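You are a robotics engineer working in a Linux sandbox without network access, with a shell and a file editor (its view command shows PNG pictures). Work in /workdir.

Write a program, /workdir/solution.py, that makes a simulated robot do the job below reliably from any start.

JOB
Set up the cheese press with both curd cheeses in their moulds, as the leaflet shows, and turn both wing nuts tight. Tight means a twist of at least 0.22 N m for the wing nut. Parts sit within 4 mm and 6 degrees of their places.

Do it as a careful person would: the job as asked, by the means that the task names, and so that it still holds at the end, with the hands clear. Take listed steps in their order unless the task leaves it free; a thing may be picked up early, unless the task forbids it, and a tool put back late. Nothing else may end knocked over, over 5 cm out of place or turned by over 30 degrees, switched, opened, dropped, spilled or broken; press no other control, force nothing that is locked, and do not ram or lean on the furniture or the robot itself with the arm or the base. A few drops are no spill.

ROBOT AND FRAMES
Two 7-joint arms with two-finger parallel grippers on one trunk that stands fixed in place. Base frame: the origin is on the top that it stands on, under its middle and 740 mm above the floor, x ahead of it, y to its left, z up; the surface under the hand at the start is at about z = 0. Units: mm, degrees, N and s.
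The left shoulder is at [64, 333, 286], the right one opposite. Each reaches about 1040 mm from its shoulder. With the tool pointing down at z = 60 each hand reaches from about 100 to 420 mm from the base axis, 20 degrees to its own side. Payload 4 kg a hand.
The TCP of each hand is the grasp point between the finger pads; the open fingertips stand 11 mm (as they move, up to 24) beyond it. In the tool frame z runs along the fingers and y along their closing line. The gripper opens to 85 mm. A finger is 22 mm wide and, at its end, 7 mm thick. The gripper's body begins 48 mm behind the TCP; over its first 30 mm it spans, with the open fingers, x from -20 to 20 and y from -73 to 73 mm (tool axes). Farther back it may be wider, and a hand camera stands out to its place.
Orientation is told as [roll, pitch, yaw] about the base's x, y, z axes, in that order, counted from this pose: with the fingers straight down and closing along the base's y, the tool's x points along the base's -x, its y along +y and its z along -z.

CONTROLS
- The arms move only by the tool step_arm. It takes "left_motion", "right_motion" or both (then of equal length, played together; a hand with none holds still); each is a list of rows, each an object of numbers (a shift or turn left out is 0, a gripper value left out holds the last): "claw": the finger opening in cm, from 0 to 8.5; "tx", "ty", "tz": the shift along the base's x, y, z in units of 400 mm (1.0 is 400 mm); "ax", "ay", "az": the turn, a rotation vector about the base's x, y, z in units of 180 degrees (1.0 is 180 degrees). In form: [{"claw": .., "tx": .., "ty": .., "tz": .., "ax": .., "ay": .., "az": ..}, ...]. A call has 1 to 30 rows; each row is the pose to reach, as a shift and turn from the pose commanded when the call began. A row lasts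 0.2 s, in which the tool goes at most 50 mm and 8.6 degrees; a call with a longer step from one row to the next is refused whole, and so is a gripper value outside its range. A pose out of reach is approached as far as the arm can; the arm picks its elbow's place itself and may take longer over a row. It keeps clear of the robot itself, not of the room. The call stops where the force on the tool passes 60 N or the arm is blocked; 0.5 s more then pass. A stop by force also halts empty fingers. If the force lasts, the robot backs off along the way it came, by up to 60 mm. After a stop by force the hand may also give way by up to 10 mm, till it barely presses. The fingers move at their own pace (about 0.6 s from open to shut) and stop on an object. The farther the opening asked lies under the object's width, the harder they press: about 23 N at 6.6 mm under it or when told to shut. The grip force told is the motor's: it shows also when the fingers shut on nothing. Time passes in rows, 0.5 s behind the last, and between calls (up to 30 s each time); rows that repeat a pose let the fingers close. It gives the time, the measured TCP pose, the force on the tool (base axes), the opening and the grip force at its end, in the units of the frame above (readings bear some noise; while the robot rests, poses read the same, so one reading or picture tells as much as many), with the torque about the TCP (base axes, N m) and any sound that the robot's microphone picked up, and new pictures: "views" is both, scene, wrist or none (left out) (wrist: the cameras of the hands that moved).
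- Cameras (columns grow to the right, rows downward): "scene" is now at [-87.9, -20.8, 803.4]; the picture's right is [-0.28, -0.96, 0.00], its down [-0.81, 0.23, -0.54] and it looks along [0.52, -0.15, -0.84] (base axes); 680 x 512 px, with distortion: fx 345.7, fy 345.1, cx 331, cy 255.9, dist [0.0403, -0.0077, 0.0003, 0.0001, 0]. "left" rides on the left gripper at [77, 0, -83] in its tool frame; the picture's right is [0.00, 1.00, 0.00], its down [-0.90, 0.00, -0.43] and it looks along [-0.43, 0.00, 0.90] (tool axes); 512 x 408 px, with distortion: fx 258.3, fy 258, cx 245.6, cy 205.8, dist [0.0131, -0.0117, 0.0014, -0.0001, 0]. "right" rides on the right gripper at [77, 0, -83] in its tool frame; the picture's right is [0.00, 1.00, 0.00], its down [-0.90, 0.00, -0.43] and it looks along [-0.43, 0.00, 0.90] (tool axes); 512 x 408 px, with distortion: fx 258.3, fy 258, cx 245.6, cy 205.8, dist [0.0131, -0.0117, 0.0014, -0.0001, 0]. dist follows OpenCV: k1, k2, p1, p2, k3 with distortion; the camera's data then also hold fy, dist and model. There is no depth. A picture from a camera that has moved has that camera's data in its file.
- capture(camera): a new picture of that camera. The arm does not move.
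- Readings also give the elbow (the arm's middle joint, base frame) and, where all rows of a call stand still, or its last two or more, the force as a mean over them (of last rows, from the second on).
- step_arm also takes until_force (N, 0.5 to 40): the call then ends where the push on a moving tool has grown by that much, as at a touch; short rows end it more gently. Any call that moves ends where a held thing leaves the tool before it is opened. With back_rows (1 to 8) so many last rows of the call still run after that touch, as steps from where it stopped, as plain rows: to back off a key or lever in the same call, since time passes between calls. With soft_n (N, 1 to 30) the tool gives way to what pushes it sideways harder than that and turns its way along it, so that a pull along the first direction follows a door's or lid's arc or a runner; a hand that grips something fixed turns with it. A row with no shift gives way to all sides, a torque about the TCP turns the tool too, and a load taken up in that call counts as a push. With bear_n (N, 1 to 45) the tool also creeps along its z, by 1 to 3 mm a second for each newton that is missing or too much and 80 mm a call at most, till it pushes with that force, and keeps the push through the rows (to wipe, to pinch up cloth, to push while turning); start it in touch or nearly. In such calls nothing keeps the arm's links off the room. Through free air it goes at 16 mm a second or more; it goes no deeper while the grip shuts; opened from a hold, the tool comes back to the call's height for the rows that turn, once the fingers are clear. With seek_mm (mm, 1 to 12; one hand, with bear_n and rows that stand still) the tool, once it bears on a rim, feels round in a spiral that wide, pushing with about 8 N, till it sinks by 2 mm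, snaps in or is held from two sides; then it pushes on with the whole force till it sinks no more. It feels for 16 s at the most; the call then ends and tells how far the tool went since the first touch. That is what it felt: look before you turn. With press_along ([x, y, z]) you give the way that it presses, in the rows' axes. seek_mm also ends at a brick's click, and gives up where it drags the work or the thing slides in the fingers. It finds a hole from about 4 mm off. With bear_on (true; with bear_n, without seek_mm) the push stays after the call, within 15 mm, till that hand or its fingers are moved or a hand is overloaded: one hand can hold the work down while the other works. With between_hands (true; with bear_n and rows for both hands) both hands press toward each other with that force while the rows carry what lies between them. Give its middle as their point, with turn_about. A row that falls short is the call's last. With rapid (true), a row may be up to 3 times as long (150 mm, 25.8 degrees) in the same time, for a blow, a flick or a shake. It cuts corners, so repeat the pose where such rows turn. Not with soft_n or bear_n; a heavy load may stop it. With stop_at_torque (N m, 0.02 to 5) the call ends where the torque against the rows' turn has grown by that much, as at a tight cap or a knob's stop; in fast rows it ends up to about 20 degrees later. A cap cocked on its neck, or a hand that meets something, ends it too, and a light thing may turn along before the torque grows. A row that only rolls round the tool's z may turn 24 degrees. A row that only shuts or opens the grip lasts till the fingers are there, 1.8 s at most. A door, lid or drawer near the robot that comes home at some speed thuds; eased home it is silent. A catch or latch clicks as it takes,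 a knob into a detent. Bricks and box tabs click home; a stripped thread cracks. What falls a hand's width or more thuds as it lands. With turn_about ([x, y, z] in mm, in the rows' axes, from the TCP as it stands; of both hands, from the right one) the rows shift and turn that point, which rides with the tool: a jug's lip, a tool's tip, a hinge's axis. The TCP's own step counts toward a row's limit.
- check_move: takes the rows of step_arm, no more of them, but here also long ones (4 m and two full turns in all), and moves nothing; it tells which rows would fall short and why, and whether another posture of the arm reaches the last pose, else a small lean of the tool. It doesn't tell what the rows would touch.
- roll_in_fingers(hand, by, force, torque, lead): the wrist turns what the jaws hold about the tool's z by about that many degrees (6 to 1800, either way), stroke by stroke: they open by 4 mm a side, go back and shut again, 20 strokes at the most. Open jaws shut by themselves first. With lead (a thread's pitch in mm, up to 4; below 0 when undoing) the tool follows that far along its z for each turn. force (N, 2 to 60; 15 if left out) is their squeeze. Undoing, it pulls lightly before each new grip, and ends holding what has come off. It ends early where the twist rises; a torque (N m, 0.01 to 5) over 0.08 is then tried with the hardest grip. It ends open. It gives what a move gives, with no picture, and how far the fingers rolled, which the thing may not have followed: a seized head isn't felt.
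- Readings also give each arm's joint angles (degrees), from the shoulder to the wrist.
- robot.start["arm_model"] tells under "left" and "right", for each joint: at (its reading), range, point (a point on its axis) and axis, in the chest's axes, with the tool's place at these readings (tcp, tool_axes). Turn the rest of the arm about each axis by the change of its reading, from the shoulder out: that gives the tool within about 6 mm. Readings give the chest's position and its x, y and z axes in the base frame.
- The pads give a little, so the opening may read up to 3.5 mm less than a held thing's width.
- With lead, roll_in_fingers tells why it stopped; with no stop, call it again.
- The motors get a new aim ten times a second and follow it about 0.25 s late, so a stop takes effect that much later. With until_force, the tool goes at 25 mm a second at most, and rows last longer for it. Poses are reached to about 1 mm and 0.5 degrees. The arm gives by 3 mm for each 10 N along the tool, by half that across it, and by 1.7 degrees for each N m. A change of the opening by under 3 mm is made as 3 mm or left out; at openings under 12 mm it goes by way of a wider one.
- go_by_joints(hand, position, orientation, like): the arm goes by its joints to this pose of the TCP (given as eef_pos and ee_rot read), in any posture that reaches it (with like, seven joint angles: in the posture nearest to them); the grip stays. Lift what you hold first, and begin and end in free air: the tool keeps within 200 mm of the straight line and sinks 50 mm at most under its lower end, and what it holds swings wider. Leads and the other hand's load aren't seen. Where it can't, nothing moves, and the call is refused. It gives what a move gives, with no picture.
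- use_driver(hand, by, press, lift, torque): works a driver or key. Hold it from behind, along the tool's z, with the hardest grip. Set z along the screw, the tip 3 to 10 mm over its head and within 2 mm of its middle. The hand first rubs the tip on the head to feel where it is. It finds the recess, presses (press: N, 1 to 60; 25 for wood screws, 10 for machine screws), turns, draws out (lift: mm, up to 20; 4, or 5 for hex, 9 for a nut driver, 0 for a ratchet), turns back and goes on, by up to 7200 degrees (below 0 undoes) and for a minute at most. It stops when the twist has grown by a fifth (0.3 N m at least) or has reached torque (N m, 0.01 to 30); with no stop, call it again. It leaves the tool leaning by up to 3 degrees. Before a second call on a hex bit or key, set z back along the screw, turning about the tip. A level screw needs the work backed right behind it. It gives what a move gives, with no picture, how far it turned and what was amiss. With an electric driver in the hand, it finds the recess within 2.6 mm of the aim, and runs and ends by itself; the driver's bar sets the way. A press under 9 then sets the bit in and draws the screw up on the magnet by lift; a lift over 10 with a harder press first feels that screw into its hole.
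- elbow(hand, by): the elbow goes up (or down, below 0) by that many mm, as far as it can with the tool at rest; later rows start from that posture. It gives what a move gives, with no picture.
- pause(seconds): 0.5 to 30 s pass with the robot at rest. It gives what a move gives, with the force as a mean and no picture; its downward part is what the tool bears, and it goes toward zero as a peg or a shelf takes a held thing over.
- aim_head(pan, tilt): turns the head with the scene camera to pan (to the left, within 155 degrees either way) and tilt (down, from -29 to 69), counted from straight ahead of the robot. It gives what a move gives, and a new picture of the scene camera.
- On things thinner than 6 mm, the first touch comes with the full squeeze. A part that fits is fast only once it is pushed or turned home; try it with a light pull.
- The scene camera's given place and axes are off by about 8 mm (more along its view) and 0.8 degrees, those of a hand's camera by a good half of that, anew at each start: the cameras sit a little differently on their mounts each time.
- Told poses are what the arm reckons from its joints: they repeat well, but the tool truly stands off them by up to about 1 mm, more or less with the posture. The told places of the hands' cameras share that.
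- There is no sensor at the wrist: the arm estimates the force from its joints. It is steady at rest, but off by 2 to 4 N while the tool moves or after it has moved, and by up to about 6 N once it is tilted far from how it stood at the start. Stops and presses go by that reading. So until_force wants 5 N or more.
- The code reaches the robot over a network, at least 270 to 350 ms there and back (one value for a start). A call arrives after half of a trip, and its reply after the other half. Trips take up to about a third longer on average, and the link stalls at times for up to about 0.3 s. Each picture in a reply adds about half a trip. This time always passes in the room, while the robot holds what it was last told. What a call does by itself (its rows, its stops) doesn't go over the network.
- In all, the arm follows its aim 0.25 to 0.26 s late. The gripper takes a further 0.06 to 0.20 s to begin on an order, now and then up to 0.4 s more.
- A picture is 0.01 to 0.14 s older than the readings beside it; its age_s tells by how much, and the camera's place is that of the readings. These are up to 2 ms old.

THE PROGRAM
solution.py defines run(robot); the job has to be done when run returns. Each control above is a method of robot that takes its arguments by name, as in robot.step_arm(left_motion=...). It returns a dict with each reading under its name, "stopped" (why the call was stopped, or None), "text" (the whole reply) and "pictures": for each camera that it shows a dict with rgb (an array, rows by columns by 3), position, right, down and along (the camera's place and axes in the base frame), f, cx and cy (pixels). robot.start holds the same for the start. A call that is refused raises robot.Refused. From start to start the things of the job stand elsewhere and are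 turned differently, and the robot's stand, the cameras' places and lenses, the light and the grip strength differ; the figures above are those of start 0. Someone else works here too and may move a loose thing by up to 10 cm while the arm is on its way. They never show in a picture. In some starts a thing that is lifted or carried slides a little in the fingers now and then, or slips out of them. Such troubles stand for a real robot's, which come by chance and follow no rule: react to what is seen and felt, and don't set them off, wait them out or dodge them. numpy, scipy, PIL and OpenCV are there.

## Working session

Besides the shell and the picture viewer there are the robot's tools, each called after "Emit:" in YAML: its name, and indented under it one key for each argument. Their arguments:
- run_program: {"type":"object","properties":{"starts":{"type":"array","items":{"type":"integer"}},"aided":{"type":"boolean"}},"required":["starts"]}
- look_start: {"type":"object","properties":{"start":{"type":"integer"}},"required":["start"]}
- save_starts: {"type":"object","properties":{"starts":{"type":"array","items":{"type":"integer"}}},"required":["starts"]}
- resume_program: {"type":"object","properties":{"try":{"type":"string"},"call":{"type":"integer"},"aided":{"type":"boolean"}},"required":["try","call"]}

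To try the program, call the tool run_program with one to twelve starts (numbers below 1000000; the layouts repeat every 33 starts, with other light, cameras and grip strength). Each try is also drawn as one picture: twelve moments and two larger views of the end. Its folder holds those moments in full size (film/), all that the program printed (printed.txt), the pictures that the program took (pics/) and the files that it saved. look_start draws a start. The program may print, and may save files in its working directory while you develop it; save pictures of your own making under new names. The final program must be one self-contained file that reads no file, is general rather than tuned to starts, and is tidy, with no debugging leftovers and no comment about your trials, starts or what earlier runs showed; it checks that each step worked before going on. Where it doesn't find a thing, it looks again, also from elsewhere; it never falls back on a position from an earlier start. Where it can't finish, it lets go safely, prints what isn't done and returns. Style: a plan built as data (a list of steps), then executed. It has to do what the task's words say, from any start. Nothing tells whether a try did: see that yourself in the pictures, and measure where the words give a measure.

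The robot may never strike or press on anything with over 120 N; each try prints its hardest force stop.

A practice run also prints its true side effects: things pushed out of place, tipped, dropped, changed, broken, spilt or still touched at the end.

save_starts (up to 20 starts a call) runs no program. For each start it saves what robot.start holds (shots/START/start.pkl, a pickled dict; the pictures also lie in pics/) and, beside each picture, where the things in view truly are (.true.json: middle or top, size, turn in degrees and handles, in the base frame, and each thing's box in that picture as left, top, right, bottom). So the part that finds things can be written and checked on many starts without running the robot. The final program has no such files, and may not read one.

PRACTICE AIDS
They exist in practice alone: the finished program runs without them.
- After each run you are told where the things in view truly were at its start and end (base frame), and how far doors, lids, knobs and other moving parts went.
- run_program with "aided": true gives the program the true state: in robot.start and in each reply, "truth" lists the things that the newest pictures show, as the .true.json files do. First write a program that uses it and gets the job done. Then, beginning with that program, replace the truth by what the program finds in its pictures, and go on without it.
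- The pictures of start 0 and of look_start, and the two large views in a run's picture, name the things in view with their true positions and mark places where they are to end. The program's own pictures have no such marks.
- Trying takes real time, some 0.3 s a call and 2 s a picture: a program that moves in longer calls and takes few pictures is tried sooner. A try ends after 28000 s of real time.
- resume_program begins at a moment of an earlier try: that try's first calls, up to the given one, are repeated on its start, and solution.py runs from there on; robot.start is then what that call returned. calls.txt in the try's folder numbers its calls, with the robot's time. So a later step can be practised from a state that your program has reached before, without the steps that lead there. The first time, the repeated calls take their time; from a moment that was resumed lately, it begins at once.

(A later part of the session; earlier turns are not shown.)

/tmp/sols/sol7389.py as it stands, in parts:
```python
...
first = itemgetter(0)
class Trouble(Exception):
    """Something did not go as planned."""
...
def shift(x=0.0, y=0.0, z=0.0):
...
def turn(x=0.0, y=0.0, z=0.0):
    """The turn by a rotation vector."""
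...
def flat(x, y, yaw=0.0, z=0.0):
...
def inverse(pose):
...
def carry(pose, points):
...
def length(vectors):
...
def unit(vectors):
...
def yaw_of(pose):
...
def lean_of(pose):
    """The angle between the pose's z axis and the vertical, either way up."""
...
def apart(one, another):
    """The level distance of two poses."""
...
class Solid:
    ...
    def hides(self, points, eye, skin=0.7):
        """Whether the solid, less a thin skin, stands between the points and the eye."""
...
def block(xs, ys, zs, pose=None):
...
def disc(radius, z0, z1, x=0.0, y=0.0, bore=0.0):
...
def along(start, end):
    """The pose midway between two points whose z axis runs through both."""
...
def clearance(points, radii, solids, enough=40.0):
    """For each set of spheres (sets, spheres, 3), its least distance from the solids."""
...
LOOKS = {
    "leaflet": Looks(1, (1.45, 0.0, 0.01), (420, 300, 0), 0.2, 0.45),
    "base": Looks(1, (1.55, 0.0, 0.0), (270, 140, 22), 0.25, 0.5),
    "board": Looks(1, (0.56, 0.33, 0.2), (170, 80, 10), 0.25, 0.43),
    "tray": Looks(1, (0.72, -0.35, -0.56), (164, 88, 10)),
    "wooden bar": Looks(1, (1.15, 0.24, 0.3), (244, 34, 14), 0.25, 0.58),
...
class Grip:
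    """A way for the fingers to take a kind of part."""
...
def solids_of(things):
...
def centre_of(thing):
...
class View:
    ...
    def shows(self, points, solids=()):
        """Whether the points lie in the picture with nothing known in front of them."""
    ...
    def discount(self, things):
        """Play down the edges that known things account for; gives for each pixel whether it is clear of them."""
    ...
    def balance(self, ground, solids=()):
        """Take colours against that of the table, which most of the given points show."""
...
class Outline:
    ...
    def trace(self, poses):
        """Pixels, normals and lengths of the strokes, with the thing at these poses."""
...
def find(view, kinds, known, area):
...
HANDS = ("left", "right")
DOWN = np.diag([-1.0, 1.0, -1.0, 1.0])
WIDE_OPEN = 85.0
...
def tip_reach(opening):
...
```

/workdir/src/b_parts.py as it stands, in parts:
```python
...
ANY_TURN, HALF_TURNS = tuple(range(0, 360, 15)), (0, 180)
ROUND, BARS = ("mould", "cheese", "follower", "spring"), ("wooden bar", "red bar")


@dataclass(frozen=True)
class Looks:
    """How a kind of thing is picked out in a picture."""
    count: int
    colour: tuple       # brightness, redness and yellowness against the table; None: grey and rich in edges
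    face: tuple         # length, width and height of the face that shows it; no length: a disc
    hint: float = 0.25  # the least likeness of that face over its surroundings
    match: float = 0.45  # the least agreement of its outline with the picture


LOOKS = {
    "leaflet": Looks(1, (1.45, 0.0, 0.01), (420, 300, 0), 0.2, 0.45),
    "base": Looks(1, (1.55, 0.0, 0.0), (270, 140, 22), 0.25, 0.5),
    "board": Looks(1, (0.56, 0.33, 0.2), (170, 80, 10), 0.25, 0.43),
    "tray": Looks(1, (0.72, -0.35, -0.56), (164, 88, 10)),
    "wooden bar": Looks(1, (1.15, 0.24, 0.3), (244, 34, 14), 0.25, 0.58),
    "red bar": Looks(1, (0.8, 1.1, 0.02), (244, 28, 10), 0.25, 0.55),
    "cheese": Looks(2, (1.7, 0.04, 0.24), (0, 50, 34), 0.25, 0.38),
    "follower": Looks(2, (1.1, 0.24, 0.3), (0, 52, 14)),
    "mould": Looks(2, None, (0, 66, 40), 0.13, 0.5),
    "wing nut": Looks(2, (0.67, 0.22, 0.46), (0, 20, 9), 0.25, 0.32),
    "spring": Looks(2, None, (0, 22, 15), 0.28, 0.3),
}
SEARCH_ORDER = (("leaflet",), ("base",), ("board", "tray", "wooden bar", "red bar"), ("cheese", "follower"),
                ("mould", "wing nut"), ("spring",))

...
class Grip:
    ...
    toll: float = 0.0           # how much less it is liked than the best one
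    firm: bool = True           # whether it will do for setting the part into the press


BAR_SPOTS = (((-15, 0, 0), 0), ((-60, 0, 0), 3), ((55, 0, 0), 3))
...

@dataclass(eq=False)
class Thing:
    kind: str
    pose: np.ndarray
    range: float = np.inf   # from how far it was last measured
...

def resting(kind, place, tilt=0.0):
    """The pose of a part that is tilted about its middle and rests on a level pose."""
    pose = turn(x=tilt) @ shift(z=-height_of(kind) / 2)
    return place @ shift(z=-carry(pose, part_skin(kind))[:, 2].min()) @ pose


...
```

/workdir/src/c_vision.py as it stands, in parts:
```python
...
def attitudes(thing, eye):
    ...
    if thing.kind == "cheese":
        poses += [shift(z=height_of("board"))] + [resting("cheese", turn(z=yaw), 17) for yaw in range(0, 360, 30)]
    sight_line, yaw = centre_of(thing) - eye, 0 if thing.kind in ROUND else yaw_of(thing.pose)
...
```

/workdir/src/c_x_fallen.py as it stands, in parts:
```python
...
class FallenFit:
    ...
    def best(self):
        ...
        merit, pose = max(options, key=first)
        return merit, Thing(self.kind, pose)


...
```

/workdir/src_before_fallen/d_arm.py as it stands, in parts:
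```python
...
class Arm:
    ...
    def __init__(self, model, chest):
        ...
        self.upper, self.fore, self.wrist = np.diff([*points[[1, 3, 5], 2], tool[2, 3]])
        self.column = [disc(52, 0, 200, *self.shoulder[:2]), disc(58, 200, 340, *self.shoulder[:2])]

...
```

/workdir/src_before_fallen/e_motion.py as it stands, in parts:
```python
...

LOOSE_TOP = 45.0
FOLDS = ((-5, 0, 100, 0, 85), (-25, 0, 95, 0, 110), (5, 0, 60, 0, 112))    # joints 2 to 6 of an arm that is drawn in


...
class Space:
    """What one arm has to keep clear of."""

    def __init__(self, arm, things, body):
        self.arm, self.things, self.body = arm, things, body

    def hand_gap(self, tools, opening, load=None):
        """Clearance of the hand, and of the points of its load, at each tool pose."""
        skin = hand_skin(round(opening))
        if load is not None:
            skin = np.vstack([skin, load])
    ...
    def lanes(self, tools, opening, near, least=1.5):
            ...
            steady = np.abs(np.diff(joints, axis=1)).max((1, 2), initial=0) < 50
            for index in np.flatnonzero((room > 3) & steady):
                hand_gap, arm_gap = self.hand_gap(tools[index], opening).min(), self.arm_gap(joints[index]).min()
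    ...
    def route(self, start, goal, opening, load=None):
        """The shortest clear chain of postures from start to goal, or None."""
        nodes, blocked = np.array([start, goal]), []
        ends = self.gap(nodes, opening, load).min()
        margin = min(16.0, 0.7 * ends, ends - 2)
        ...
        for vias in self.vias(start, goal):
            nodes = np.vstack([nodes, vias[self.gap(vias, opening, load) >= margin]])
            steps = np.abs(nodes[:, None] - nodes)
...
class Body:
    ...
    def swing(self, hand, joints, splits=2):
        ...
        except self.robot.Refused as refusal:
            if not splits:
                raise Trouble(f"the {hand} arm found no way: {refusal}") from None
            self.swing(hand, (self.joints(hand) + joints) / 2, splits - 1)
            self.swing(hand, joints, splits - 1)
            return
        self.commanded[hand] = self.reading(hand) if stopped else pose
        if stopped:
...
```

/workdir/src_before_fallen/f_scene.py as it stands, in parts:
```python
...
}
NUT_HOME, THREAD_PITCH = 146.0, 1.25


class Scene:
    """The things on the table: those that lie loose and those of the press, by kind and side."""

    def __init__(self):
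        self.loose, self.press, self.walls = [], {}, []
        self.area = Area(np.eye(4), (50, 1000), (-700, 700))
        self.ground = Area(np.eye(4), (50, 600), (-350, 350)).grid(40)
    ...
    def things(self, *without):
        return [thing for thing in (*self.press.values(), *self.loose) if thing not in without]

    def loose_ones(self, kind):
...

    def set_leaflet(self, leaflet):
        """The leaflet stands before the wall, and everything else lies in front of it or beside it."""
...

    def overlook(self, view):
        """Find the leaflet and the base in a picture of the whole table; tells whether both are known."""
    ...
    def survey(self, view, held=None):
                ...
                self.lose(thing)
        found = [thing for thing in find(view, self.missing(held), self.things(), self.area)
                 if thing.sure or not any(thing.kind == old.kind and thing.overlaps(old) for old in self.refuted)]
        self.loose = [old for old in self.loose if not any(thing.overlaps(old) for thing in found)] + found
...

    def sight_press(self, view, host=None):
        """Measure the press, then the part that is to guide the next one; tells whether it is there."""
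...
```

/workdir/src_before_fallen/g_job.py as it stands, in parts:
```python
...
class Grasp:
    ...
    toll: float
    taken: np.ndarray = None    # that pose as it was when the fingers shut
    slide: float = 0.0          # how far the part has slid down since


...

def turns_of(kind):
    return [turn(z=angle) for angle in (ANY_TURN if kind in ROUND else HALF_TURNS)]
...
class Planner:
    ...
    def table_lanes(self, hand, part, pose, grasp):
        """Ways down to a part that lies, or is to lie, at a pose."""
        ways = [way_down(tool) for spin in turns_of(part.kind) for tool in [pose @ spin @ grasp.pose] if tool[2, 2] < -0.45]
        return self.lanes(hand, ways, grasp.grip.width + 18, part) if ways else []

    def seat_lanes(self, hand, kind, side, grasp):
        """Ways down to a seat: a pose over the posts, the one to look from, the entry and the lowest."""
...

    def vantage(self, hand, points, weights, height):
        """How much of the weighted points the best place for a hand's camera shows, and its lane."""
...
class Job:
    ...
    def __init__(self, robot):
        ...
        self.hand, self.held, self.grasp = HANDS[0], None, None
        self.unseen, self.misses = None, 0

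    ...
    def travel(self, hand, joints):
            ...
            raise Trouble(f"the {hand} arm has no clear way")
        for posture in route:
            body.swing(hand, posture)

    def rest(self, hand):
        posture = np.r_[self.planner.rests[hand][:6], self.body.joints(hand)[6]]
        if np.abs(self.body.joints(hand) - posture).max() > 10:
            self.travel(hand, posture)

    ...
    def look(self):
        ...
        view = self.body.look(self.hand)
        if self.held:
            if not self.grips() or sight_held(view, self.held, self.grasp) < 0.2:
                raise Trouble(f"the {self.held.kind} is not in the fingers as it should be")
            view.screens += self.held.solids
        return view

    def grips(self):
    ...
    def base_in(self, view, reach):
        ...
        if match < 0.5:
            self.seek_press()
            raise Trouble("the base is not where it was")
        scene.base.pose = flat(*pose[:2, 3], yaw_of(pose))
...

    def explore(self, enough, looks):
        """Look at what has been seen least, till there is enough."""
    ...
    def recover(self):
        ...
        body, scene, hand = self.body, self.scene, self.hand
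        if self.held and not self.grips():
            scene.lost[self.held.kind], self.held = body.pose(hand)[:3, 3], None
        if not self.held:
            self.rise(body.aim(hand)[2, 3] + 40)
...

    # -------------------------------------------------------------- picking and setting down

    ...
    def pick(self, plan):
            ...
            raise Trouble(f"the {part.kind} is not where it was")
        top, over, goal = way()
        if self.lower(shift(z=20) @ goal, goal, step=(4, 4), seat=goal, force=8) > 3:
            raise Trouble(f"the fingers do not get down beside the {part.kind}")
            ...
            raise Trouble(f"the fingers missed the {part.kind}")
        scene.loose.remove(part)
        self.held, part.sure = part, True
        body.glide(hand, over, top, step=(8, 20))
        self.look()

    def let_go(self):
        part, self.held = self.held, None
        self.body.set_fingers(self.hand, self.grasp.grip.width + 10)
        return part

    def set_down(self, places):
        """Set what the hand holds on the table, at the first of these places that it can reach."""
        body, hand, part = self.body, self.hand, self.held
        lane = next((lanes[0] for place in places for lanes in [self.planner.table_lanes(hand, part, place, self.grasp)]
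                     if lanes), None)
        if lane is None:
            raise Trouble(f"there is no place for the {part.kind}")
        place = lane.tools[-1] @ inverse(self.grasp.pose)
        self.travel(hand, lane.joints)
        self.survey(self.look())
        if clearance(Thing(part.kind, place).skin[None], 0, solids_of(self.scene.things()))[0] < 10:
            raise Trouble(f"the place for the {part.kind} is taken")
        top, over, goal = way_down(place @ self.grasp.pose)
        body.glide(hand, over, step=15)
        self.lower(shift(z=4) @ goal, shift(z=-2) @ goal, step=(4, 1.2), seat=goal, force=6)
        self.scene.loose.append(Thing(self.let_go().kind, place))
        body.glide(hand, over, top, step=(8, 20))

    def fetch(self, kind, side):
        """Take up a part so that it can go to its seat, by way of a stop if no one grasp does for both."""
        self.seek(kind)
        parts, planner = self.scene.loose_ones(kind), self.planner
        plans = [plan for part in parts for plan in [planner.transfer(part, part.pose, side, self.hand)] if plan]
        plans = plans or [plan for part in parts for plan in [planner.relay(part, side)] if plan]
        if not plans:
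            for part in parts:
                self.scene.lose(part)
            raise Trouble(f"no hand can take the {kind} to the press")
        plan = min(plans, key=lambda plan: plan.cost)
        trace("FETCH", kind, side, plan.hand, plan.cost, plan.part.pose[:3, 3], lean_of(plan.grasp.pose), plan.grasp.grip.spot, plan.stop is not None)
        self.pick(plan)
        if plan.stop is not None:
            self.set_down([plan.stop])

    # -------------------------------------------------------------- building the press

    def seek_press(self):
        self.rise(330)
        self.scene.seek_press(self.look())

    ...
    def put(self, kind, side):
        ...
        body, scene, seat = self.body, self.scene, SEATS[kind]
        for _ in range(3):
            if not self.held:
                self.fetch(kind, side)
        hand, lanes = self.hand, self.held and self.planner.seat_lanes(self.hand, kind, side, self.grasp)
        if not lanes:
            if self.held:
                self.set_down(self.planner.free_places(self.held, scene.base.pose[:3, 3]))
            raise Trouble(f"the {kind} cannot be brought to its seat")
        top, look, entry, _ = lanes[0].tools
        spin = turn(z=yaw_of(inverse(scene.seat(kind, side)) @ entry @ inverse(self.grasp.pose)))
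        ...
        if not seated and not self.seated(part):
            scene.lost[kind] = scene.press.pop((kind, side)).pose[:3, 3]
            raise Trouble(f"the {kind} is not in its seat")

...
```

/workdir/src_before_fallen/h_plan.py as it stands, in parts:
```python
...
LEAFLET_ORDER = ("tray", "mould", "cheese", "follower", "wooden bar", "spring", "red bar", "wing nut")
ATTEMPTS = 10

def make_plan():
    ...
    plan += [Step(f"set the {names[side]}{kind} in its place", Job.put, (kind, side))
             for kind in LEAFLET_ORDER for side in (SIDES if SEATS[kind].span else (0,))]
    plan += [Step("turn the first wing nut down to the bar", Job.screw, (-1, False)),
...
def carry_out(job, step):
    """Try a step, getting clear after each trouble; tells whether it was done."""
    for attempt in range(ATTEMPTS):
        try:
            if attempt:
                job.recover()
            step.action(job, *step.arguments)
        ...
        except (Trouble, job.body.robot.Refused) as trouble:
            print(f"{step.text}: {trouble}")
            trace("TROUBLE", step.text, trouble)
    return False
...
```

```bash
cd /workdir; cp -r src src_before_wiring; cd dev; cat > e30.py <<'EOF'
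from ed import *
# ---- parts
cut('b_parts.py','@dataclass(frozen=True)\nclass Tumble:','@dataclass(frozen=True)\nclass Grip:','''@dataclass(frozen=True)
class Tumble:
    """How a kind of part may lie after a fall; it is tilted about its x axis, sloped about y, and then turned."""
    match: float        # the least evidence for it in close pictures
    tipping: float      # the tilt from which it is sure to fall upright
    lying: tuple        # the tilts at which it rests on a level top
    tilts: tuple        # those that it may have where it leans on something
    slopes: tuple = (0,)
    turns: tuple = range(0, 360, 20)
    alike: tuple = ()   # the kinds that it could be mistaken for


TUMBLES = {
    "tray": Tumble(0.5, 15, (0,), (-12, 0, 12), (0,), range(0, 180, 8)),
    "mould": Tumble(0.5, 38, (0, 90, 180), range(0, 181, 20), alike=("leaflet", "spring")),
    "cheese": Tumble(0.55, 38, (0, 90), range(0, 91, 18), alike=("leaflet",)),
    "follower": Tumble(0.55, 50, (0, 90, 124.5, 180), range(0, 181, 20), alike=("leaflet", "wooden bar")),
    "wooden bar": Tumble(0.5, 57, (0, 90), range(0, 180, 45), range(-36, 37, 9), (-6, 0, 6), ("follower",)),
    "spring": Tumble(0.42, 25, (0, 90), range(0, 91, 22), alike=("leaflet", "mould")),
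    "red bar": Tumble(0.5, 57, (0, 90), range(0, 180, 45), range(-36, 37, 9), (-6, 0, 6)),
    "wing nut": Tumble(0.4, 32, (0, 90, 135), range(0, 181, 30), (-25, 0, 25), alike=("leaflet", "follower")),
}


''')
edit('b_parts.py',
('''ROUND, BARS = ("mould", "cheese", "follower", "spring"), ("wooden bar", "red bar")
''','''ROUND, BARS = ("mould", "cheese", "follower", "spring"), ("wooden bar", "red bar")
EITHER_WAY_UP = ("cheese", "spring", *BARS)
'''),
('''    firm: bool = True           # whether it will do for setting the part into the press
''','''    firm: bool = True           # whether it will do for setting the part into the press
    play: float = 18.0          # how much wider than the part the fingers come down
'''),
('''

@dataclass(eq=False)
class Thing:''','''

def diameters(width, asked, *heights):
    return [(width, asked, flat(0, 0, yaw, height)) for yaw in range(0, 180, 20) for height in heights]


def faces(width, asked, places=(0,)):
    return [(width, asked, shift(x, 0, width / 2) @ turn(x=90)) for x in places]


BAR_PLACES = (0, -45, 45, -80, 80)
PINCHES = {     # for a part that lies anyhow: its width, the opening asked, and the pads' middle with y as their line
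    "tray": [(2.7, 0, shift(x, s * 42.6, 15)) for s in SIDES for x in (0, -40, 40)]
    + [(2.7, 0, flat(s * 80.6, 0, 90, 15)) for s in SIDES],
    "mould": diameters(60, 55.5, 24, 36) + faces(48, 43),
    "cheese": diameters(51, 48.3, 17, 10, 24) + faces(34, 31.3),
    "follower": diameters(51.6, 44, 6) + diameters(28, 20, 20),
    "wooden bar": [(34, 20, shift(x, 0, 10)) for x in BAR_PLACES] + faces(16, 5, BAR_PLACES),
    "spring": diameters(20, 14.5, 12, 7, 17) + faces(24, 18),
    "red bar": [(28, 14, shift(x, 0, 8)) for x in BAR_PLACES] + faces(12, 0, BAR_PLACES),
    "wing nut": [(17.4, 0, shift(z=6)), (45, 30, flat(0, 0, 90, 12.3))],
}


@dataclass(eq=False)
class Thing:'''),
('''def resting(kind, place, tilt=0.0):
    """The pose of a part that is tilted about its middle and rests on a level pose."""
    pose = turn(x=tilt) @ shift(z=-height_of(kind) / 2)
    return place @ shift(z=-carry(pose, part_skin(kind))[:, 2].min()) @ pose
''','''def resting(kind, spin):
    """The pose of a part that is turned about its middle and rests on the table."""
    pose = spin @ shift(z=-height_of(kind) / 2)
    return shift(z=-carry(pose, part_skin(kind, 5))[:, 2].min()) @ pose


def squared(kind, pose):
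    """Of the poses in which a part looks the same, one that is the right way up and has its y axis level."""
    if kind in EITHER_WAY_UP and pose[2, 2] < 0:
        pose = pose @ shift(z=height_of(kind)) @ turn(x=180)
    return pose @ turn(z=np.degrees(np.arctan2(pose[2, 1], pose[2, 0]))) if kind in ROUND else pose


def misfit(thing, pose):
    """How far any point of a thing is from where it would be at a pose."""
    return length(thing.skin - Thing(thing.kind, pose).skin).max()
'''))
edit('c_vision.py',('resting("cheese", turn(z=yaw), 17)','resting("cheese", turn(z=yaw) @ turn(x=17))'))
edit('c_x_fallen.py',('''        return merit, Thing(self.kind, pose)
''','''        return merit, Thing(self.kind, squared(self.kind, pose), length(pose[:3, 3] - self.views[0].eye))
'''))
# ---- motion
edit('e_motion.py',
('''LOOSE_TOP = 45.0
''','''LOOSE_TOP = 45.0
TABLE = block((-2000, 2000), (-2000, 2000), (-50, 0))
'''),
('''    """What one arm has to keep clear of."""

    def __init__(self, arm, things, body):
        self.arm, self.things, self.body = arm, things, body
''','''    """What one arm has to keep clear of."""

    def __init__(self, arm, things, body):
        self.arm, self.things, self.body = arm, things, body

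    def refused(self, joints):
        """Whether these postures are close to one that the robot would not go to."""
        return (np.abs(joints[:, None] - self.arm.refused).max(2) < 12).any(1)
'''),
('np.flatnonzero((room > 3) & steady):','np.flatnonzero((room > 3) & steady & ~self.refused(joints[:, 0])):'),
('''        nodes, blocked = np.array([start, goal]), []
''','''        nodes = np.array([start, goal])
        blocked = [(0, 1)] if self.refused(nodes)[1] else []
'''),
('vias[self.gap(vias, opening, load) >= margin]]','vias[(self.gap(vias, opening, load) >= margin) & ~self.refused(vias)]]'),
('''            if not splits:
''','''            if not splits:
                self.arms[hand].refused = np.vstack([self.arms[hand].refused, joints])
'''),
('''            self.swing(hand, (self.joints(hand) + joints) / 2, splits - 1)
            self.swing(hand, joints, splits - 1)
            return
''','''            self.swing(hand, (self.joints(hand) + joints) / 2, splits - 1)
            self.swing(hand, joints, splits - 1)
            return
'''))
edit('d_arm.py',('''        self.column = [disc(52''','''        self.refused = np.empty((0, 7))
        self.column = [disc(52'''))
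EOF
python3 e30.py; grep -n "def swing" -A20 ../src/e_motion.py
```

```text
242:    def swing(self, hand, joints, splits=2):
243-        """Go straight through joint space; a way that the robot refuses is tried in halves."""
244-        pose = self.arms[hand].pose(joints)
245-        angles = Rotation.from_matrix((pose @ DOWN)[:3, :3]).as_euler("xyz", degrees=True)
246-        try:
247-            stopped = self.call("go_by_joints", hand=hand, position=pose[:3, 3].tolist(),
248-                                orientation=angles.tolist(), like=joints.tolist())["stopped"]
249-        except self.robot.Refused as refusal:
250-            if not splits:
251-                self.arms[hand].refused = np.vstack([self.arms[hand].refused, joints])
252-                raise Trouble(f"the {hand} arm found no way: {refusal}") from None
253-            self.swing(hand, (self.joints(hand) + joints) / 2, splits - 1)
254-            self.swing(hand, joints, splits - 1)
255-            return
256-        self.commanded[hand] = self.reading(hand) if stopped else pose
257-        if stopped:
258-            raise Trouble(f"the {hand} arm was stopped: {stopped}")
```

```bash
cd /workdir/dev; cat > e31.py <<'EOF'
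from ed import *
edit('e_motion.py',
('''        except self.robot.Refused as refusal:
            if not splits:
                self.arms[hand].refused = np.vstack([self.arms[hand].refused, joints])
                raise Trouble(f"the {hand} arm found no way: {refusal}") from None
''','''        except self.robot.Refused:
            if not splits:
                raise
'''))
edit('f_scene.py',
('''    """The things on the table: those that lie loose and those of the press, by kind and side."""
''','''    """The things on the table: those that lie loose, those of the press by kind and side, and one that is astray.

    A stray part may lie anyhow; till it is measured, its pose only tells where it was last.
    """
'''),
('''        self.loose, self.press, self.walls = [], {}, []
''','''        self.loose, self.press, self.stray, self.walls = [], {}, None, []
'''),
('''        return [thing for thing in (*self.press.values(), *self.loose) if thing not in without]
''','''        measured = [self.stray] if self.stray and self.stray.range < np.inf else []
        return [thing for thing in (*self.press.values(), *self.loose, *measured) if thing not in without]
'''),
('''    def set_leaflet(self, leaflet):''','''    def free_seats(self, kind):
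        return {side: self.seat(kind, side) for side in sides_of(kind) if (kind, side) not in self.press}

    def set_leaflet(self, leaflet):'''),
('''NUT_HOME, THREAD_PITCH = 146.0, 1.25
''','''NUT_HOME, THREAD_PITCH = 146.0, 1.25


def sides_of(kind):
    return SIDES if SEATS[kind].span else (0,)
'''),
('''    def overlook(self, view):''','''    def mislay(self, kind, pose):
        self.stray = Thing(kind, flat(*pose[:2, 3], yaw_of(pose)))

    def overlook(self, view):'''),
('''        found = [thing for thing in find(view, self.missing(held), self.things(), self.area)
''','''        kinds = [kind for kind in self.missing(held) if not self.stray or kind != self.stray.kind]
        found = [thing for thing in find(view, kinds, self.things(), self.area)
'''),
('''    def sight_press(self, view, host=None):''','''    def doubt(self, part):
        """How much speaks against a part's lying there: each time that it was sought there in vain."""
        return 0.1 * sum(old.kind == part.kind and length(centre_of(old) - centre_of(part)) < 20 for old in self.refuted)

    def guess_stray(self, view):
        """The poses that a picture from afar suggests for the stray part, the likeliest first."""
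        kind, known = self.stray.kind, self.things(self.stray)
        hints = hints_of_fallen(view, kind, known, self.area, self.stray.pose[:3, 3])
        hints = hints[:3 + min(4, sum(old.kind == kind for old in self.refuted))]
        if view.shows(centre_of(self.stray)[None], solids_of(known))[0]:
            hints.append(self.stray)
        fits = [FallenFit([view], hint, known, 10 + LOOKS[kind].face[1] / 4).best() for hint in hints]
        fits = sorted(((merit - self.doubt(part), part) for merit, part in fits), key=first, reverse=True)
        trace("  guesses", [np.r_[merit, centre_of(part), lean_of(part.pose)] for merit, part in fits])
        return [part for merit, part in fits[:2] if merit > 0.85 * TUMBLES[kind].match]

    def measure_stray(self, views):
        """Fit the stray part to close pictures of it; tells whether they show it."""
        guess, known = self.stray, self.things(self.stray)
        for view in views:
            view.balance(self.ground, solids_of(known))
            view.discount(known)
        merit, part = FallenFit(views, guess, known, 16).best()
        trace("  stray", part.kind, merit, centre_of(part), np.degrees(np.arccos(np.clip(part.pose[2, 2], -1, 1))))
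        if merit - self.doubt(part) < TUMBLES[part.kind].match:
            self.refuted.append(guess)
            return False
        self.stray = part
        return True

    def adopt_stray(self):
        """Count the stray part among those of the press or the loose ones, if it lies as they do."""
        part, kind = self.stray, self.stray.kind
        upright = flat(*part.pose[:2, 3], yaw_of(part.pose))
        for side, seat in self.free_seats(kind).items():
            seat = flat(*seat[:2, 3], yaw_of(upright), seat[2, 3]) if side else facing(kind, seat, upright)
            if misfit(part, seat) < 5.5:
                self.press[kind, side], self.stray = Thing(kind, seat), None
        if self.stray and misfit(part, upright) < 3:
            self.loose, self.stray = self.loose + [replace(part, pose=upright)], None

    def sight_press(self, view, host=None):'''))

edit('g_job.py',
('''    taken: np.ndarray = None    # that pose as it was when the fingers shut
    slide: float = 0.0          # how far the part has slid down since
''','''    landing: np.ndarray = None  # the pose in which the part is set on the table, if not upright
    taken: np.ndarray = None    # the tool's pose as it was when the fingers shut
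    slide: float = 0.0          # how far the part has slid down since
    troubles: int = 0           # how often something went wrong with it
    known: bool = True          # whether the part is upright in the fingers, and seen to be so
'''),
('''def turns_of(kind):''','''PAD_PLACES = list(product(range(-60, 61, 10), (0, -7, 7), (10, 6, 3)))  # the hand's lean, a pad's shift aside and its depth
VERTICALS = np.array([(turn(y=pitch) @ turn(x=roll) @ DOWN)[2, :3] for pitch in range(-60, 61, 10) for roll in (0, 35, -35)])


def landed(kind, grasp):
    """The grasp with the pose in which it sets a part down best: upright, so that it falls upright, or else lying."""
    tumble, held, hand = TUMBLES[kind], inverse(grasp.pose), hand_skin(round(grasp.grip.width))
    ups = np.vstack([held[:3, 2], -held[:3, 2], VERTICALS])
    foot = (carry(held, part_skin(kind, 5)) @ ups.T).min(0)
    hanging = np.maximum(foot - (hand @ ups.T - np.where(hand[:, 2:] < -15, 7, 1.5)).min(0), 0)
    cosines = np.clip(ups @ held[:3, 2], -1, 1)
    tilts = np.degrees(np.arccos(np.abs(cosines) if kind in EITHER_WAY_UP else cosines))
    tolls = np.min([np.where(np.abs(tilts - rest) < (25 if rest else tumble.tipping),
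                             np.abs(tilts - rest) / 10 + (12 + rest / 15 if rest else 0), np.inf) for rest in tumble.lying], 0)
    tolls += (ups @ centre_of(Thing(kind, held)) - foot) / 6 + hanging / 2 + 3 * (1 + ups[:, 2]) + 3 * np.abs(ups[:, 1])
    tolls[(hanging > 4) | (ups[:, 2] > -0.48)] = np.inf
    best = tolls.argmin()
    spin = inverse(along(-ups[best] @ held[:3, :3], ups[best] @ held[:3, :3]))
    return replace(grasp, toll=grasp.toll + tolls[best], landing=shift(z=hanging[best]) @ resting(kind, spin))


def pinches(part, space):
    """The ways to take a part that lies anyhow, the best liked first."""
    best, pads = {}, np.array([turn(y=lean) @ shift(aside, 0, depth) for lean, aside, depth in PAD_PLACES])
    for (width, asked, spot), sense in product(PINCHES[part.kind], SIDES):
        frame, grip = part.pose @ spot, Grip(width, asked, 0, firm=False, play=13)
        across = sense * frame[:3, 1]
        if abs(across[2]) > 0.7:
            continue
        down = unit(across[2] * across - (0, 0, 1))
        frame[:3, :3] = np.transpose([np.cross(across, down), across, down])
        tools = frame @ pads @ shift(z=-tip_reach(width))
        lowest = (tools[:, 2, :3] @ hand_skin(round(width)).T).min(1) + tools[:, 2, 3]
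        for (lean, aside, depth), tool, gap in zip(PAD_PLACES, tools, np.minimum(space.hand_gap(tools, width + grip.play), lowest)):
            if gap > 1.6:
                toll = (3 * np.exp(-gap / 4) + abs(lean) / 40 + abs(aside) / 10 + (10 - depth) / 6 + 3 * abs(across[2])
                        + length(frame[:3, 3] - centre_of(part)) / 25)
                grasp = landed(part.kind, Grasp(grip, inverse(part.pose) @ tool, toll, known=False))
                way = (width, lean, *np.round(across, 2))
                best[way] = min(best.get(way, grasp), grasp, key=lambda grasp: grasp.toll)
    return sorted((grasp for grasp in best.values() if grasp.toll < np.inf), key=lambda grasp: grasp.toll)


def turns_of(kind):'''),
('''        ways = [way_down(tool) for spin in turns_of(part.kind) for tool in [pose @ spin @ grasp.pose] if tool[2, 2] < -0.45]
        return self.lanes(hand, ways, grasp.grip.width + 18, part) if ways else []
''','''        held = grasp.pose if grasp.landing is None else grasp.landing @ grasp.pose
        ways = [way_down(tool) for spin in turns_of(part.kind) for tool in [pose @ spin @ held] if tool[2, 2] < -0.45]
        return self.lanes(hand, ways, grasp.grip.width + grasp.grip.play, part) if ways else []
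'''),
('''    def vantage(self, hand, points, weights, height):''','''    def rescue(self, part):
        """A way to take a fallen part to a free place and to set it there as upright as can be, or None."""
        spaces, options = {hand: self.space(hand) for hand in HANDS}, []
        places = self.free_places(part, centre_of(part))[:24]
        for grasp in pinches(part, Space(self.body.arms[HANDS[0]], solids_of(self.scene.things()) + [TABLE], [])):
            for hand in HANDS if all(option.cost > 5 + grasp.toll for option in options) else ():
                picks = spaces[hand].lanes(np.array([way_down(part.pose @ grasp.pose)]),
                                           grasp.grip.width + grasp.grip.play, self.body.joints(hand))
                for place in places if picks else ():
                    drops = self.table_lanes(hand, part, place, grasp)
                    if drops and drops[0].cost < 4:
                        options.append(Transfer(grasp.toll + picks[0].cost + drops[0].cost, part, hand, grasp, picks[0], place))
                        break
        return min(options, key=lambda option: option.cost, default=None)

    def close_up(self, hand, part, eyes):
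        """How bad the best place is from which a hand's camera sees a part near by and otherwise than these eyes, and its lane."""
        centre, solids, options = centre_of(part), solids_of(self.scene.things(part)), []
        ways = [[shift(*centre) @ turn(z=yaw) @ turn(y=pitch) @ shift(z=distance) @ DOWN]
                for yaw, pitch, distance in product(range(0, 360, 30), (0, -25, 25), (100, 150, 220))]
        skin = part.skin[::len(part.skin) // 40 + 1]
        for lane in self.lanes(hand, ways, WIDE_OPEN, least=18):
            eye = (lane.tools[0] @ CAMERA)[:3, 3]
            hidden = np.mean(np.any([solid.hides(skin, eye) for solid in solids], 0))
            parallax = min((length(unit(eye - centre) - unit(old - centre)) for old in eyes), default=1)
            options.append((lane.cost + length(eye - centre) / 40 + lean_of(lane.tools[0]) / 25 + 6 * hidden
                            + 12 * max(0, 0.65 - parallax), lane))
        return min(options, key=first, default=(np.inf, None))

    def vantage(self, hand, points, weights, height):'''),
('''        for posture in route:
            body.swing(hand, posture)
''','''        for posture in route:
            try:
                body.swing(hand, posture)
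            except body.robot.Refused as refusal:
                body.arms[hand].refused = np.vstack([body.arms[hand].refused, posture])
                raise Trouble(f"the {hand} arm may not go that way: {refusal}") from None
'''),
('''            if not self.grips() or sight_held(view, self.held, self.grasp) < 0.2:
                raise Trouble(f"the {self.held.kind} is not in the fingers as it should be")
            view.screens += self.held.solids
        return view
''','''            self.check_grip()
            self.held.pose = view.tool @ inverse(self.grasp.pose)
            if self.grasp.known and sight_held(view, self.held, self.grasp) < 0.2:
                self.grasp.known = False
                raise Trouble(f"the {self.held.kind} is not in the fingers as it should be")
            view.screens += self.held.solids
        return view

    def check_grip(self):
        if not self.grips():
            raise Trouble(f"the {self.held.kind} has left the fingers")
'''))

cut('g_job.py','    def explore(self, enough, looks):','    # -------------------------------------------------------------- picking and setting down','''    def attend(self, point):
        self.unseen = 0.02 + 4 * np.exp(-(length(self.scene.ground[:, :2] - point[:2]) / 130) ** 2)

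    def look_round(self, heights):
        """Look at what has been seen least; once all is seen, begin again from another height."""
        if self.unseen.sum() < 8:
            self.unseen, self.rounds = np.ones_like(self.unseen), self.rounds + 1
        view, gain = self.look_at(self.scene.ground, self.unseen, heights[self.rounds % len(heights)])
        self.survey(view)
        if gain < 2:
            self.unseen[:] = 0
        return view

    def explore(self, enough, looks):
        for _ in range(looks):
            if enough():
                return
            self.look_round((290, 220))

    def count_parts(self):
        self.explore(lambda: set(self.scene.missing()) <= {"board"}, 8)

    def seek(self, kind):
        """Look for a part, first round where one was lost; one that doesn't show standing upright is astray."""
        scene, near = self.scene, self.scene.lost.pop(kind, None)
        if near is not None:
            self.attend(near)
        self.explore(lambda: any(part.sure for part in scene.loose_ones(kind)), 3)
        self.explore(lambda: scene.loose_ones(kind), 7)
        if not scene.loose_ones(kind):
            scene.mislay(kind, scene.base.pose if near is None else shift(*near))

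    def inspect(self, guess):
        """Look from two sides where the stray part may lie; tells whether it is there."""
        scene, views, last = self.scene, [], self.scene.stray
        scene.stray = guess
        try:
            for _ in range(2):
                options = [(cost + 2.5 * (hand != self.hand), hand, lane) for hand in HANDS
                           for cost, lane in [self.planner.close_up(hand, guess, [view.eye for view in views])]]
                _, hand, lane = min(options, key=first)
                if lane is None:
                    return False
                self.use(hand)
                self.travel(hand, lane.joints)
                views.append(self.look())
            return scene.measure_stray(views)
        finally:
            if scene.stray is guess:
                scene.stray = last

    def find_stray(self):
        """Find the stray part: in a seat that it was over, or from afar and then from close by."""
        scene, kind, near = self.scene, self.scene.stray.kind, self.scene.stray.pose
        if any(self.inspect(Thing(kind, seat, 0)) for seat in scene.free_seats(kind).values() if apart(seat, near) < 25):
            return
        self.attend(near[:3, 3])
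        for _ in range(8):
            if any(self.inspect(guess) for guess in scene.guess_stray(self.look_round((230, 200)))):
                return
        scene.stray, scene.lost[kind] = None, near[:3, 3]
        raise Trouble(f"no {kind} is to be found")

    def recover(self):
        """After trouble: go up, and set down a part that is not held as it should be."""
        body, hand = self.body, self.hand
        if self.held and not self.grips():
            self.scene.mislay(self.held.kind, body.pose(hand) @ inverse(self.grasp.pose))
            self.held = None
        if not self.held:
            self.rise(body.aim(hand)[2, 3] + 40)
            body.set_fingers(hand, WIDE_OPEN)
        self.rise(230)
        if self.held:
            self.grasp.troubles += 1
            if self.grasp.troubles > 1 or not self.grasp.known:
                self.set_down(self.planner.free_places(self.held, body.pose(hand)[:3, 3]))

''')
edit('g_job.py',
('self.unseen, self.misses = None, 0','self.unseen, self.rounds = None, 0'),
('''            if self.held and not self.grips():
                raise Trouble(f"the {self.held.kind} has left the fingers")
            if not stopped''','''            if self.held:
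                self.check_grip()
            if not stopped'''),
('grasp.grip.width + 18\n\n        def way','grasp.grip.width + grasp.grip.play\n\n        def way'))
cut('g_job.py','        top, over, goal = way()\n','    def let_go(self):','''        way()
        scene.loose.remove(part)
        self.take(part, grasp)
        self.look()

    def take(self, part, grasp):
        """From just over a part: go down beside it, grip it and lift it."""
        body, hand, grip = self.body, self.hand, grasp.grip
        top, over, goal = way_down(part.pose @ grasp.pose)
        self.scene.mislay(part.kind, part.pose)
        self.grasp = replace(grasp, taken=grasp.pose)
        beside = self.lower(shift(z=20) @ goal, goal, step=(4, 4), seat=goal, force=8) < 3
        if beside:
            body.set_fingers(hand, grip.asked)
            trace("  closed", body.opening(hand), body.squeeze(hand))
        if not (beside and self.grips()):
            self.scene.refuted.append(part)
            body.set_fingers(hand, grip.width + grip.play)
            raise Trouble(f"the fingers missed the {part.kind}")
        self.held, self.scene.stray, part.sure = part, None, True
        body.glide(hand, over, top, step=(8, 20))

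''')
cut('g_job.py','        self.scene.loose.append(Thing(self.let_go().kind, place))','    def fetch(self, kind, side):','''        self.let_go()
        if self.grasp.known:
            self.scene.loose.append(Thing(part.kind, place))
        else:
            self.scene.mislay(part.kind, place)
        body.glide(hand, goal @ shift(z=-30), top, step=(8, 20))

    def retrieve(self):
        """Find the stray part, and stand it on the table unless it lies well as it is."""
        scene = self.scene
        self.find_stray()
        scene.adopt_stray()
        if scene.stray:
            part, plan = scene.stray, self.planner.rescue(scene.stray)
            if plan is None:
                raise Trouble(f"no hand can take the {part.kind} as it lies")
            trace("RESCUE", part.kind, plan.hand, plan.cost, plan.grasp.grip.width, lean_of(plan.lane.tools[-1]), lean_of(plan.grasp.landing), plan.stop[:2, 3])
            self.use(plan.hand)
            self.travel(plan.hand, plan.lane.joints)
            self.body.glide(plan.hand, plan.lane.tools[1], step=15, opening=plan.grasp.grip.width + plan.grasp.grip.play)
            self.take(part, plan.grasp)
            self.set_down([plan.stop])

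''')
edit('g_job.py',
('''        self.seek(kind)
        parts, planner''','''        if not self.scene.stray:
            self.seek(kind)
        if self.scene.stray:
            self.retrieve()
            return
        parts, planner'''),
('''        for _ in range(3):
            if not self.held:
                self.fetch(kind, side)
        hand, lanes = self.hand, self.held and self.planner.seat_lanes(self.hand, kind, side, self.grasp)
        if not lanes:
            if self.held:
                self.set_down(self.planner.free_places(self.held, scene.base.pose[:3, 3]))
            raise Trouble(f"the {kind} cannot be brought to its seat")
''','''        for _ in range(6):
            if not self.held and (kind, side) not in scene.press:
                self.fetch(kind, side)
        if (kind, side) in scene.press:
            return
        hand, lanes = self.hand, self.held and self.planner.seat_lanes(self.hand, kind, side, self.grasp)
        if not lanes:
            raise Trouble(f"the {kind} cannot be brought to its seat")
'''),
('''            self.seek_press()
            raise Trouble(f"the {kind} jams''','''            self.grasp.known = False
            self.seek_press()
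            raise Trouble(f"the {kind} jams'''),
('''            scene.lost[kind] = scene.press.pop((kind, side)).pose[:3, 3]
''','''            scene.mislay(kind, scene.press.pop((kind, side)).pose)
'''))
edit('h_plan.py',('for side in (SIDES if SEATS[kind].span else (0,))]','for side in sides_of(kind)]'),
('ATTEMPTS = 10','ATTEMPTS, ATTEMPTS_ALIKE = 14, 4'),
('''    for attempt in range(ATTEMPTS):
        try:
            if attempt:
''','''    troubles = []
    while len(troubles) < ATTEMPTS and max(map(troubles.count, troubles), default=0) < ATTEMPTS_ALIKE:
        try:
            if troubles:
'''),
('''            print(f"{step.text}: {trouble}")
''','''            troubles.append(str(trouble))
            print(f"{step.text}: {trouble}")
'''))
EOF
python3 e31.py; cat > c31.py <<'EOF'
# offline: rescue planning for random fallen poses
import sys,time; from plan import *
rng=np.random.default_rng(int(sys.argv[1]))
def tilt(p): return np.degrees(np.arccos(np.clip(p[2,2],-1,1)))
for kind,t in eval(sys.argv[2]):
    s=int(rng.integers(33)); job=mkjob(s); sc=job.scene; P=job.planner
    old=sc.loose_ones(kind)
    if not old: continue
    sc.loose.remove(old[0]); 
    while True:
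        xy=old[0].pose[:2,3]+(sc.base.pose[:2,3]-old[0].pose[:2,3])*rng.random()+rng.normal(0,40,2)
        part=S.Thing(kind,S.squared(kind,S.flat(*xy,rng.uniform(0,360))@S.resting(kind,S.turn(x=t))),100)
        if S.clearance(part.skin[None],0,S.solids_of(sc.things())+S.MAST)[0]>0.5: break
    print(s,kind,t,xy,'gap %.0f'%S.clearance(part.skin[None],0,S.solids_of(sc.things()))[0],end=' ')
    for _ in range(4):
        sc.stray=part; t0=time.time(); p=P.rescue(part)
        if p is None: print('NONE %.0fs'%(time.time()-t0),end=''); break
        g=p.grasp; lt=tilt(g.landing); lt=min(lt,180-lt) if kind in S.EITHER_WAY_UP else lt
        print(f"| {p.hand[0]} c{p.cost:.1f} w{g.grip.width:.0f} lean {S.lean_of(p.lane.tools[-1]):.0f}>{S.lean_of(g.landing@g.pose):.0f} tilt {lt:.0f} hang {S.Thing(kind,g.landing).skin[:,2].min():.1f} {time.time()-t0:.0f}s",end=' ',flush=True)
        if lt<S.TUMBLES[kind].tipping: break
        rest=min(S.TUMBLES[kind].lying[1:],key=lambda r:abs(r-lt)); lane=P.table_lanes(p.hand,part,p.stop,g)[0]; pose=lane.tools[-1]@S.inverse(g.pose)
        z=pose[:3,2]; part=S.Thing(kind,S.squared(kind,S.flat(*p.stop[:2,3],np.degrees(np.arctan2(z[1],z[0]))+90)@S.resting(kind,S.turn(x=rest))),100)
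    print(flush=True)
EOF
L="[('mould',90),('mould',180),('cheese',90),('follower',90),('follower',124.5),('follower',180),('spring',90),('wing nut',90),('wing nut',135),('wooden bar',90),('red bar',90),('tray',0)]"
(OMP_NUM_THREADS=1 timeout 500 python3 c31.py 1 "$L" > /tmp/a.txt 2>&1 & OMP_NUM_THREADS=1 timeout 500 python3 c31.py 2 "$L" > /tmp/b.txt 2>&1; wait); cat /tmp/a.txt /tmp/b.txt
```

```text
15 mould 90 [537.15 167.5 ] gap 34 | l c11.4 w60 lean 30>60 tilt 0 hang 0.0 2s 
16 mould 180 [ 51.18 119.78] gap 40 | r c28.9 w60 lean 60>30 tilt 90 hang 0.0 2s | r c11.4 w60 lean 30>60 tilt 0 hang 0.0 2s 
32 cheese 90 [ 239.67 -111.29] gap 40 | r c8.9 w51 lean 50>40 tilt 0 hang 0.0 2s 
9 follower 90 [232.02 294.34] gap 2 | l c11.9 w28 lean 60>30 tilt 0 hang -0.0 1s 
18 follower 124.5 [265.66 334.11] gap 40 | r c16.3 w52 lean 43>60 tilt 26 hang 0.0 1s 
19 follower 180 [367.2  308.27] gap 38 | l c28.9 w52 lean 60>30 tilt 90 hang 0.0 2s | l c14.5 w28 lean 44>50 tilt 0 hang 0.0 2s 
15 spring 90 [ 494.67 -165.24] gap 23 | r c11.9 w20 lean 40>50 tilt 0 hang 0.2 2s 
5 wing nut 90 [440.11  96.04] gap 11 NONE 0s
16 wing nut 135 [416.47 103.52] gap 15 | r c27.7 w45 lean 0>40 tilt 95 hang 0.0 0s | r c11.4 w45 lean 50>30 tilt 10 hang -0.0 0s 
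21 wooden bar 90 [ 310.01 -337.6 ] gap 15 | r c16.7 w16 lean 0>35 tilt 55 hang 0.0 1s 
30 red bar 90 [ 325.78 -193.  ] gap 9 | l c18.6 w12 lean 0>35 tilt 55 hang 0.0 1s 
25 tray 0 [179.78 -82.89] gap 40 | l c7.8 w3 lean 0>0 tilt 0 hang 0.0 3s 
27 mould 90 [397.66  30.18] gap 9 | l c10.4 w60 lean 30>60 tilt 0 hang -0.0 2s 
8 mould 180 [ 461.82 -212.04] gap 21 | r c30.0 w60 lean 60>30 tilt 90 hang 0.0 3s | l c11.1 w60 lean 30>60 tilt 0 hang 0.0 2s 
15 cheese 90 [ 479.45 -233.35] gap 20 | l c9.4 w51 lean 50>40 tilt 0 hang -0.0 2s 
3 follower 90 [586.9 268.2] gap 33 | r c11.6 w52 lean 50>40 tilt 0 hang 0.3 2s 
25 follower 124.5 [353.05 218.32] gap 40 | r c16.2 w52 lean 20>60 tilt 44 hang 0.0 1s 
13 follower 180 [ 84.38 131.26] gap 37 | r c28.9 w52 lean 60>30 tilt 90 hang 0.0 2s | r c10.2 w52 lean 60>30 tilt 0 hang 0.0 1s 
9 spring 90 [ 140.55 -328.23] gap 31 | r c11.8 w20 lean 50>40 tilt 0 hang 0.0 1s 
14 wing nut 90 [236.53 200.62] gap 40 | r c12.6 w45 lean 20>60 tilt 10 hang -0.0 1s 
16 wing nut 135 [350.89 219.38] gap 37 | r c27.9 w45 lean 0>40 tilt 95 hang 0.0 0s | r c13.3 w45 lean 10>60 tilt 20 hang 0.0 0s 
3 wooden bar 90 [ 180.86 -193.58] gap 8 | l c16.4 w16 lean 0>35 tilt 55 hang 0.0 2s 
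12 red bar 90 [ 463.79 -187.14] gap 30 | l c15.5 w12 lean 0>35 tilt 55 hang 0.0 1s 
22 tray 0 [168.04 -13.51] gap 40 | r c8.9 w3 lean 0>0 tilt 0 hang 0.0 3s 
```

```bash
cd /workdir/dev; cat > e32.py <<'EOF'
from ed import *
edit('b_parts.py',('(45, 30, flat(0, 0, 90, 12.3))],','(45, 30, flat(0, 0, 90, 12.3))] + faces(13, 0),'))
edit('g_job.py',
('for roll in (0, 35, -35)])','for roll in (0, 35, -35, 48, -48)])'),
('sense in product(PINCHES[part.kind], SIDES):','sense, play in product(PINCHES[part.kind], SIDES, (13, 8)):'),
('firm=False, play=13)','firm=False, play=play)'),
('width + grip.play), lowest)','width + play), lowest)'),
('+ length(frame[:3, 3] - centre_of(part)) / 25)','+ length(frame[:3, 3] - centre_of(part)) / 25 + 25 / play)'),
('> 5 + grasp.toll for option in options) else ():','> 4 + grasp.toll for option in options) else ():'))
EOF
python3 e32.py; sed -i 's/if S.clearance(part.skin\[None\],0,S.solids_of(sc.things())+S.MAST)\[0\]>0.5: break/if 0.5<S.clearance(S.carry(part.pose,S.part_skin(kind,4))[None],0,S.solids_of(sc.things())+S.MAST)[0]<float(os.environ.get("G",99)): break/' c31.py
L="[('mould',90),('cheese',90),('spring',90),('wing nut',90),('wing nut',135),('spring',90),('wing nut',90)]*3+[('red bar',90),('wooden bar',90)]"
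(G=4 OMP_NUM_THREADS=1 timeout 500 python3 c31.py 3 "$L" > /tmp/a.txt 2>&1 & G=4 OMP_NUM_THREADS=1 timeout 500 python3 c31.py 4 "$L" > /tmp/b.txt 2>&1; wait); cat /tmp/a.txt /tmp/b.txt | sed 's/hang [-0-9.]* //g' | sort -k2 | cut -c1-150
```

```text
0 cheese 90 [ 563.26 -567.81] gap -0 | r c12.6 w51 lean 40>50 tilt 0 4s 
1 cheese 90 [ 596.68 -130.31] gap 1 | r c13.5 w51 lean 20>50 tilt 20 4s 
31 cheese 90 [216.44  97.78] gap 3 | r c11.4 w51 lean 40>50 tilt 0 5s 
2 cheese 90 [315.75  63.16] gap 4 | r c14.7 w51 lean 44>50 tilt 0 8s 
7 cheese 90 [416.78 -43.62] gap 4 | l c11.5 w51 lean 50>40 tilt 0 5s 
16 cheese 90 [766.89 -69.7 ] gap 5 | r c11.9 w51 lean 30>60 tilt 0 3s 
11 mould 90 [219.8 176.9] gap 2 | r c16.3 w60 lean 10>60 tilt 20 4s 
9 mould 90 [437.8  -61.89] gap 2 | l c12.6 w60 lean 30>60 tilt 0 3s 
28 mould 90 [439.79 166.  ] gap 3 | l c13.9 w60 lean 40>50 tilt 0 3s 
26 mould 90 [466.9  265.34] gap 2 | l c16.8 w60 lean 20>60 tilt 10 4s 
25 mould 90 [531.95 -66.8 ] gap 2 | r c15.4 w60 lean 44>50 tilt 0 3s 
23 mould 90 [534.45 229.3 ] gap 1 | l c12.4 w60 lean 30>60 tilt 0 3s 
19 red bar 90 [ 270.08 -159.73] gap 3 | l c22.4 w12 lean 0>48 tilt 42 2s 
28 red bar 90 [ 559.35 -256.01] gap 4 | r c17.4 w12 lean 0>48 tilt 42 2s 
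9 spring 90 [ 259.24 -251.83] gap 3 | l c16.7 w20 lean 10>60 tilt 20 3s 
32 spring 90 [ 277.67 -247.29] gap 1 NONE 4s
27 spring 90 [ 297.6  -242.21] gap 3 | l c26.6 w24 lean 0>0 tilt 90 4s | r c12.9 w20 lean 50>40 tilt 0 4s 
30 spring 90 [ 429.29 -487.91] gap 3 | r c12.2 w20 lean 50>40 tilt 0 2s 
1 spring 90 [ 483.53 -232.24] gap 2 | r c28.5 w24 lean 0>0 tilt 90 4s | r c13.4 w20 lean 30>60 tilt 0 3s 
11 spring 90 [140.07  60.58] gap 3 | r c30.6 w20 lean 0>0 tilt 90 5s | r c13.0 w20 lean 60>30 tilt 0 3s 
11 spring 90 [158.87  86.47] gap 4 | r c18.9 w20 lean 10>60 tilt 20 3s 
11 spring 90 [250.58 176.89] gap 1 | r c30.7 w24 lean 10>0 tilt 90 4s | r c14.4 w20 lean 20>60 tilt 10 5s 
31 spring 90 [311.22 -36.8 ] gap 2 NONE 4s
31 spring 90 [315.15 -81.95] gap 3 | l c27.1 w24 lean 0>0 tilt 90 4s | l c12.7 w20 lean 40>50 tilt 0 2s 
16 spring 90 [535.59 -33.46] gap 1 NONE 3s
16 spring 90 [619.29 -85.46] gap 2 | r c26.7 w24 lean 0>0 tilt 90 4s | l c12.4 w20 lean 50>40 tilt 0 3s 
22 wing nut 135 [251.53  90.78] gap 3 | r c31.4 w45 lean 0>40 tilt 95 1s | l c14.1 w45 lean 60>30 tilt 0 1s 
13 wing nut 135 [361.65  -5.79] gap 1 | l c30.0 w45 lean 0>40 tilt 95 1s | r c15.1 w45 lean 30>40 tilt 20 3s 
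21 wing nut 135 [404.78 195.25] gap 1 NONE 0s
20 wing nut 135 [423.48 279.15] gap 3 | l c31.1 w45 lean 0>40 tilt 95 0s | r c12.7 w45 lean 60>30 tilt 0 1s 
15 wing nut 135 [512.86 -52.03] gap 2 NONE 0s
1 wing nut 135 [555.99 275.78] gap 4 NONE 0s
23 wing nut 90 [263.8   45.18] gap 4 | r c27.1 w13 lean 0>0 tilt 90 1s | l c13.4 w45 lean 20>60 tilt 10 1s 
18 wing nut 90 [382.27 110.44] gap 3 | r c26.2 w13 lean 0>0 tilt 90 1s | r c14.7 w45 lean 20>60 tilt 10 1s 
27 wing nut 90 [420.48 -71.1 ] gap 3 | l c15.2 w45 lean 10>60 tilt 20 1s 
21 wing nut 90 [430.44 120.06] gap 1 | r c27.5 w13 lean 0>0 tilt 90 1s | l c13.9 w45 lean 60>30 tilt 0 1s 
26 wing nut 90 [431.38 272.94] gap 2 | l c14.7 w45 lean 30>40 tilt 20 2s 
3 wing nut 90 [434.95 235.32] gap 3 | l c15.7 w45 lean 10>50 tilt 30 2s 
24 wing nut 90 [441.95 114.38] gap 2 | r c28.2 w13 lean 0>0 tilt 90 1s | r c14.0 w45 lean 30>40 tilt 20 4s 
11 wing nut 90 [451.86 145.84] gap 3 | l c15.9 w45 lean 10>60 tilt 20 2s 
19 wing nut 90 [460.77 -42.97] gap 1 | l c26.8 w13 lean 0>0 tilt 90 1s | l c13.7 w45 lean 30>40 tilt 20 2s 
29 wing nut 90 [464.16  54.98] gap 2 NONE 1s
21 wing nut 90 [491.49 189.32] gap 2 | l c29.1 w45 lean 10>10 tilt 90 1s | l c12.9 w45 lean 20>60 tilt 10 1s 
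28 wing nut 90 [551.62 256.45] gap 2 | l c17.9 w45 lean 10>60 tilt 20 1s 
10 wooden bar 90 [ 320.75 -492.96] gap 2 | r c17.7 w16 lean 0>48 tilt 42 2s 
12 wooden bar 90 [ 492.92 -384.16] gap 2 | r c16.7 w16 lean 0>35 tilt 55 2s 
```

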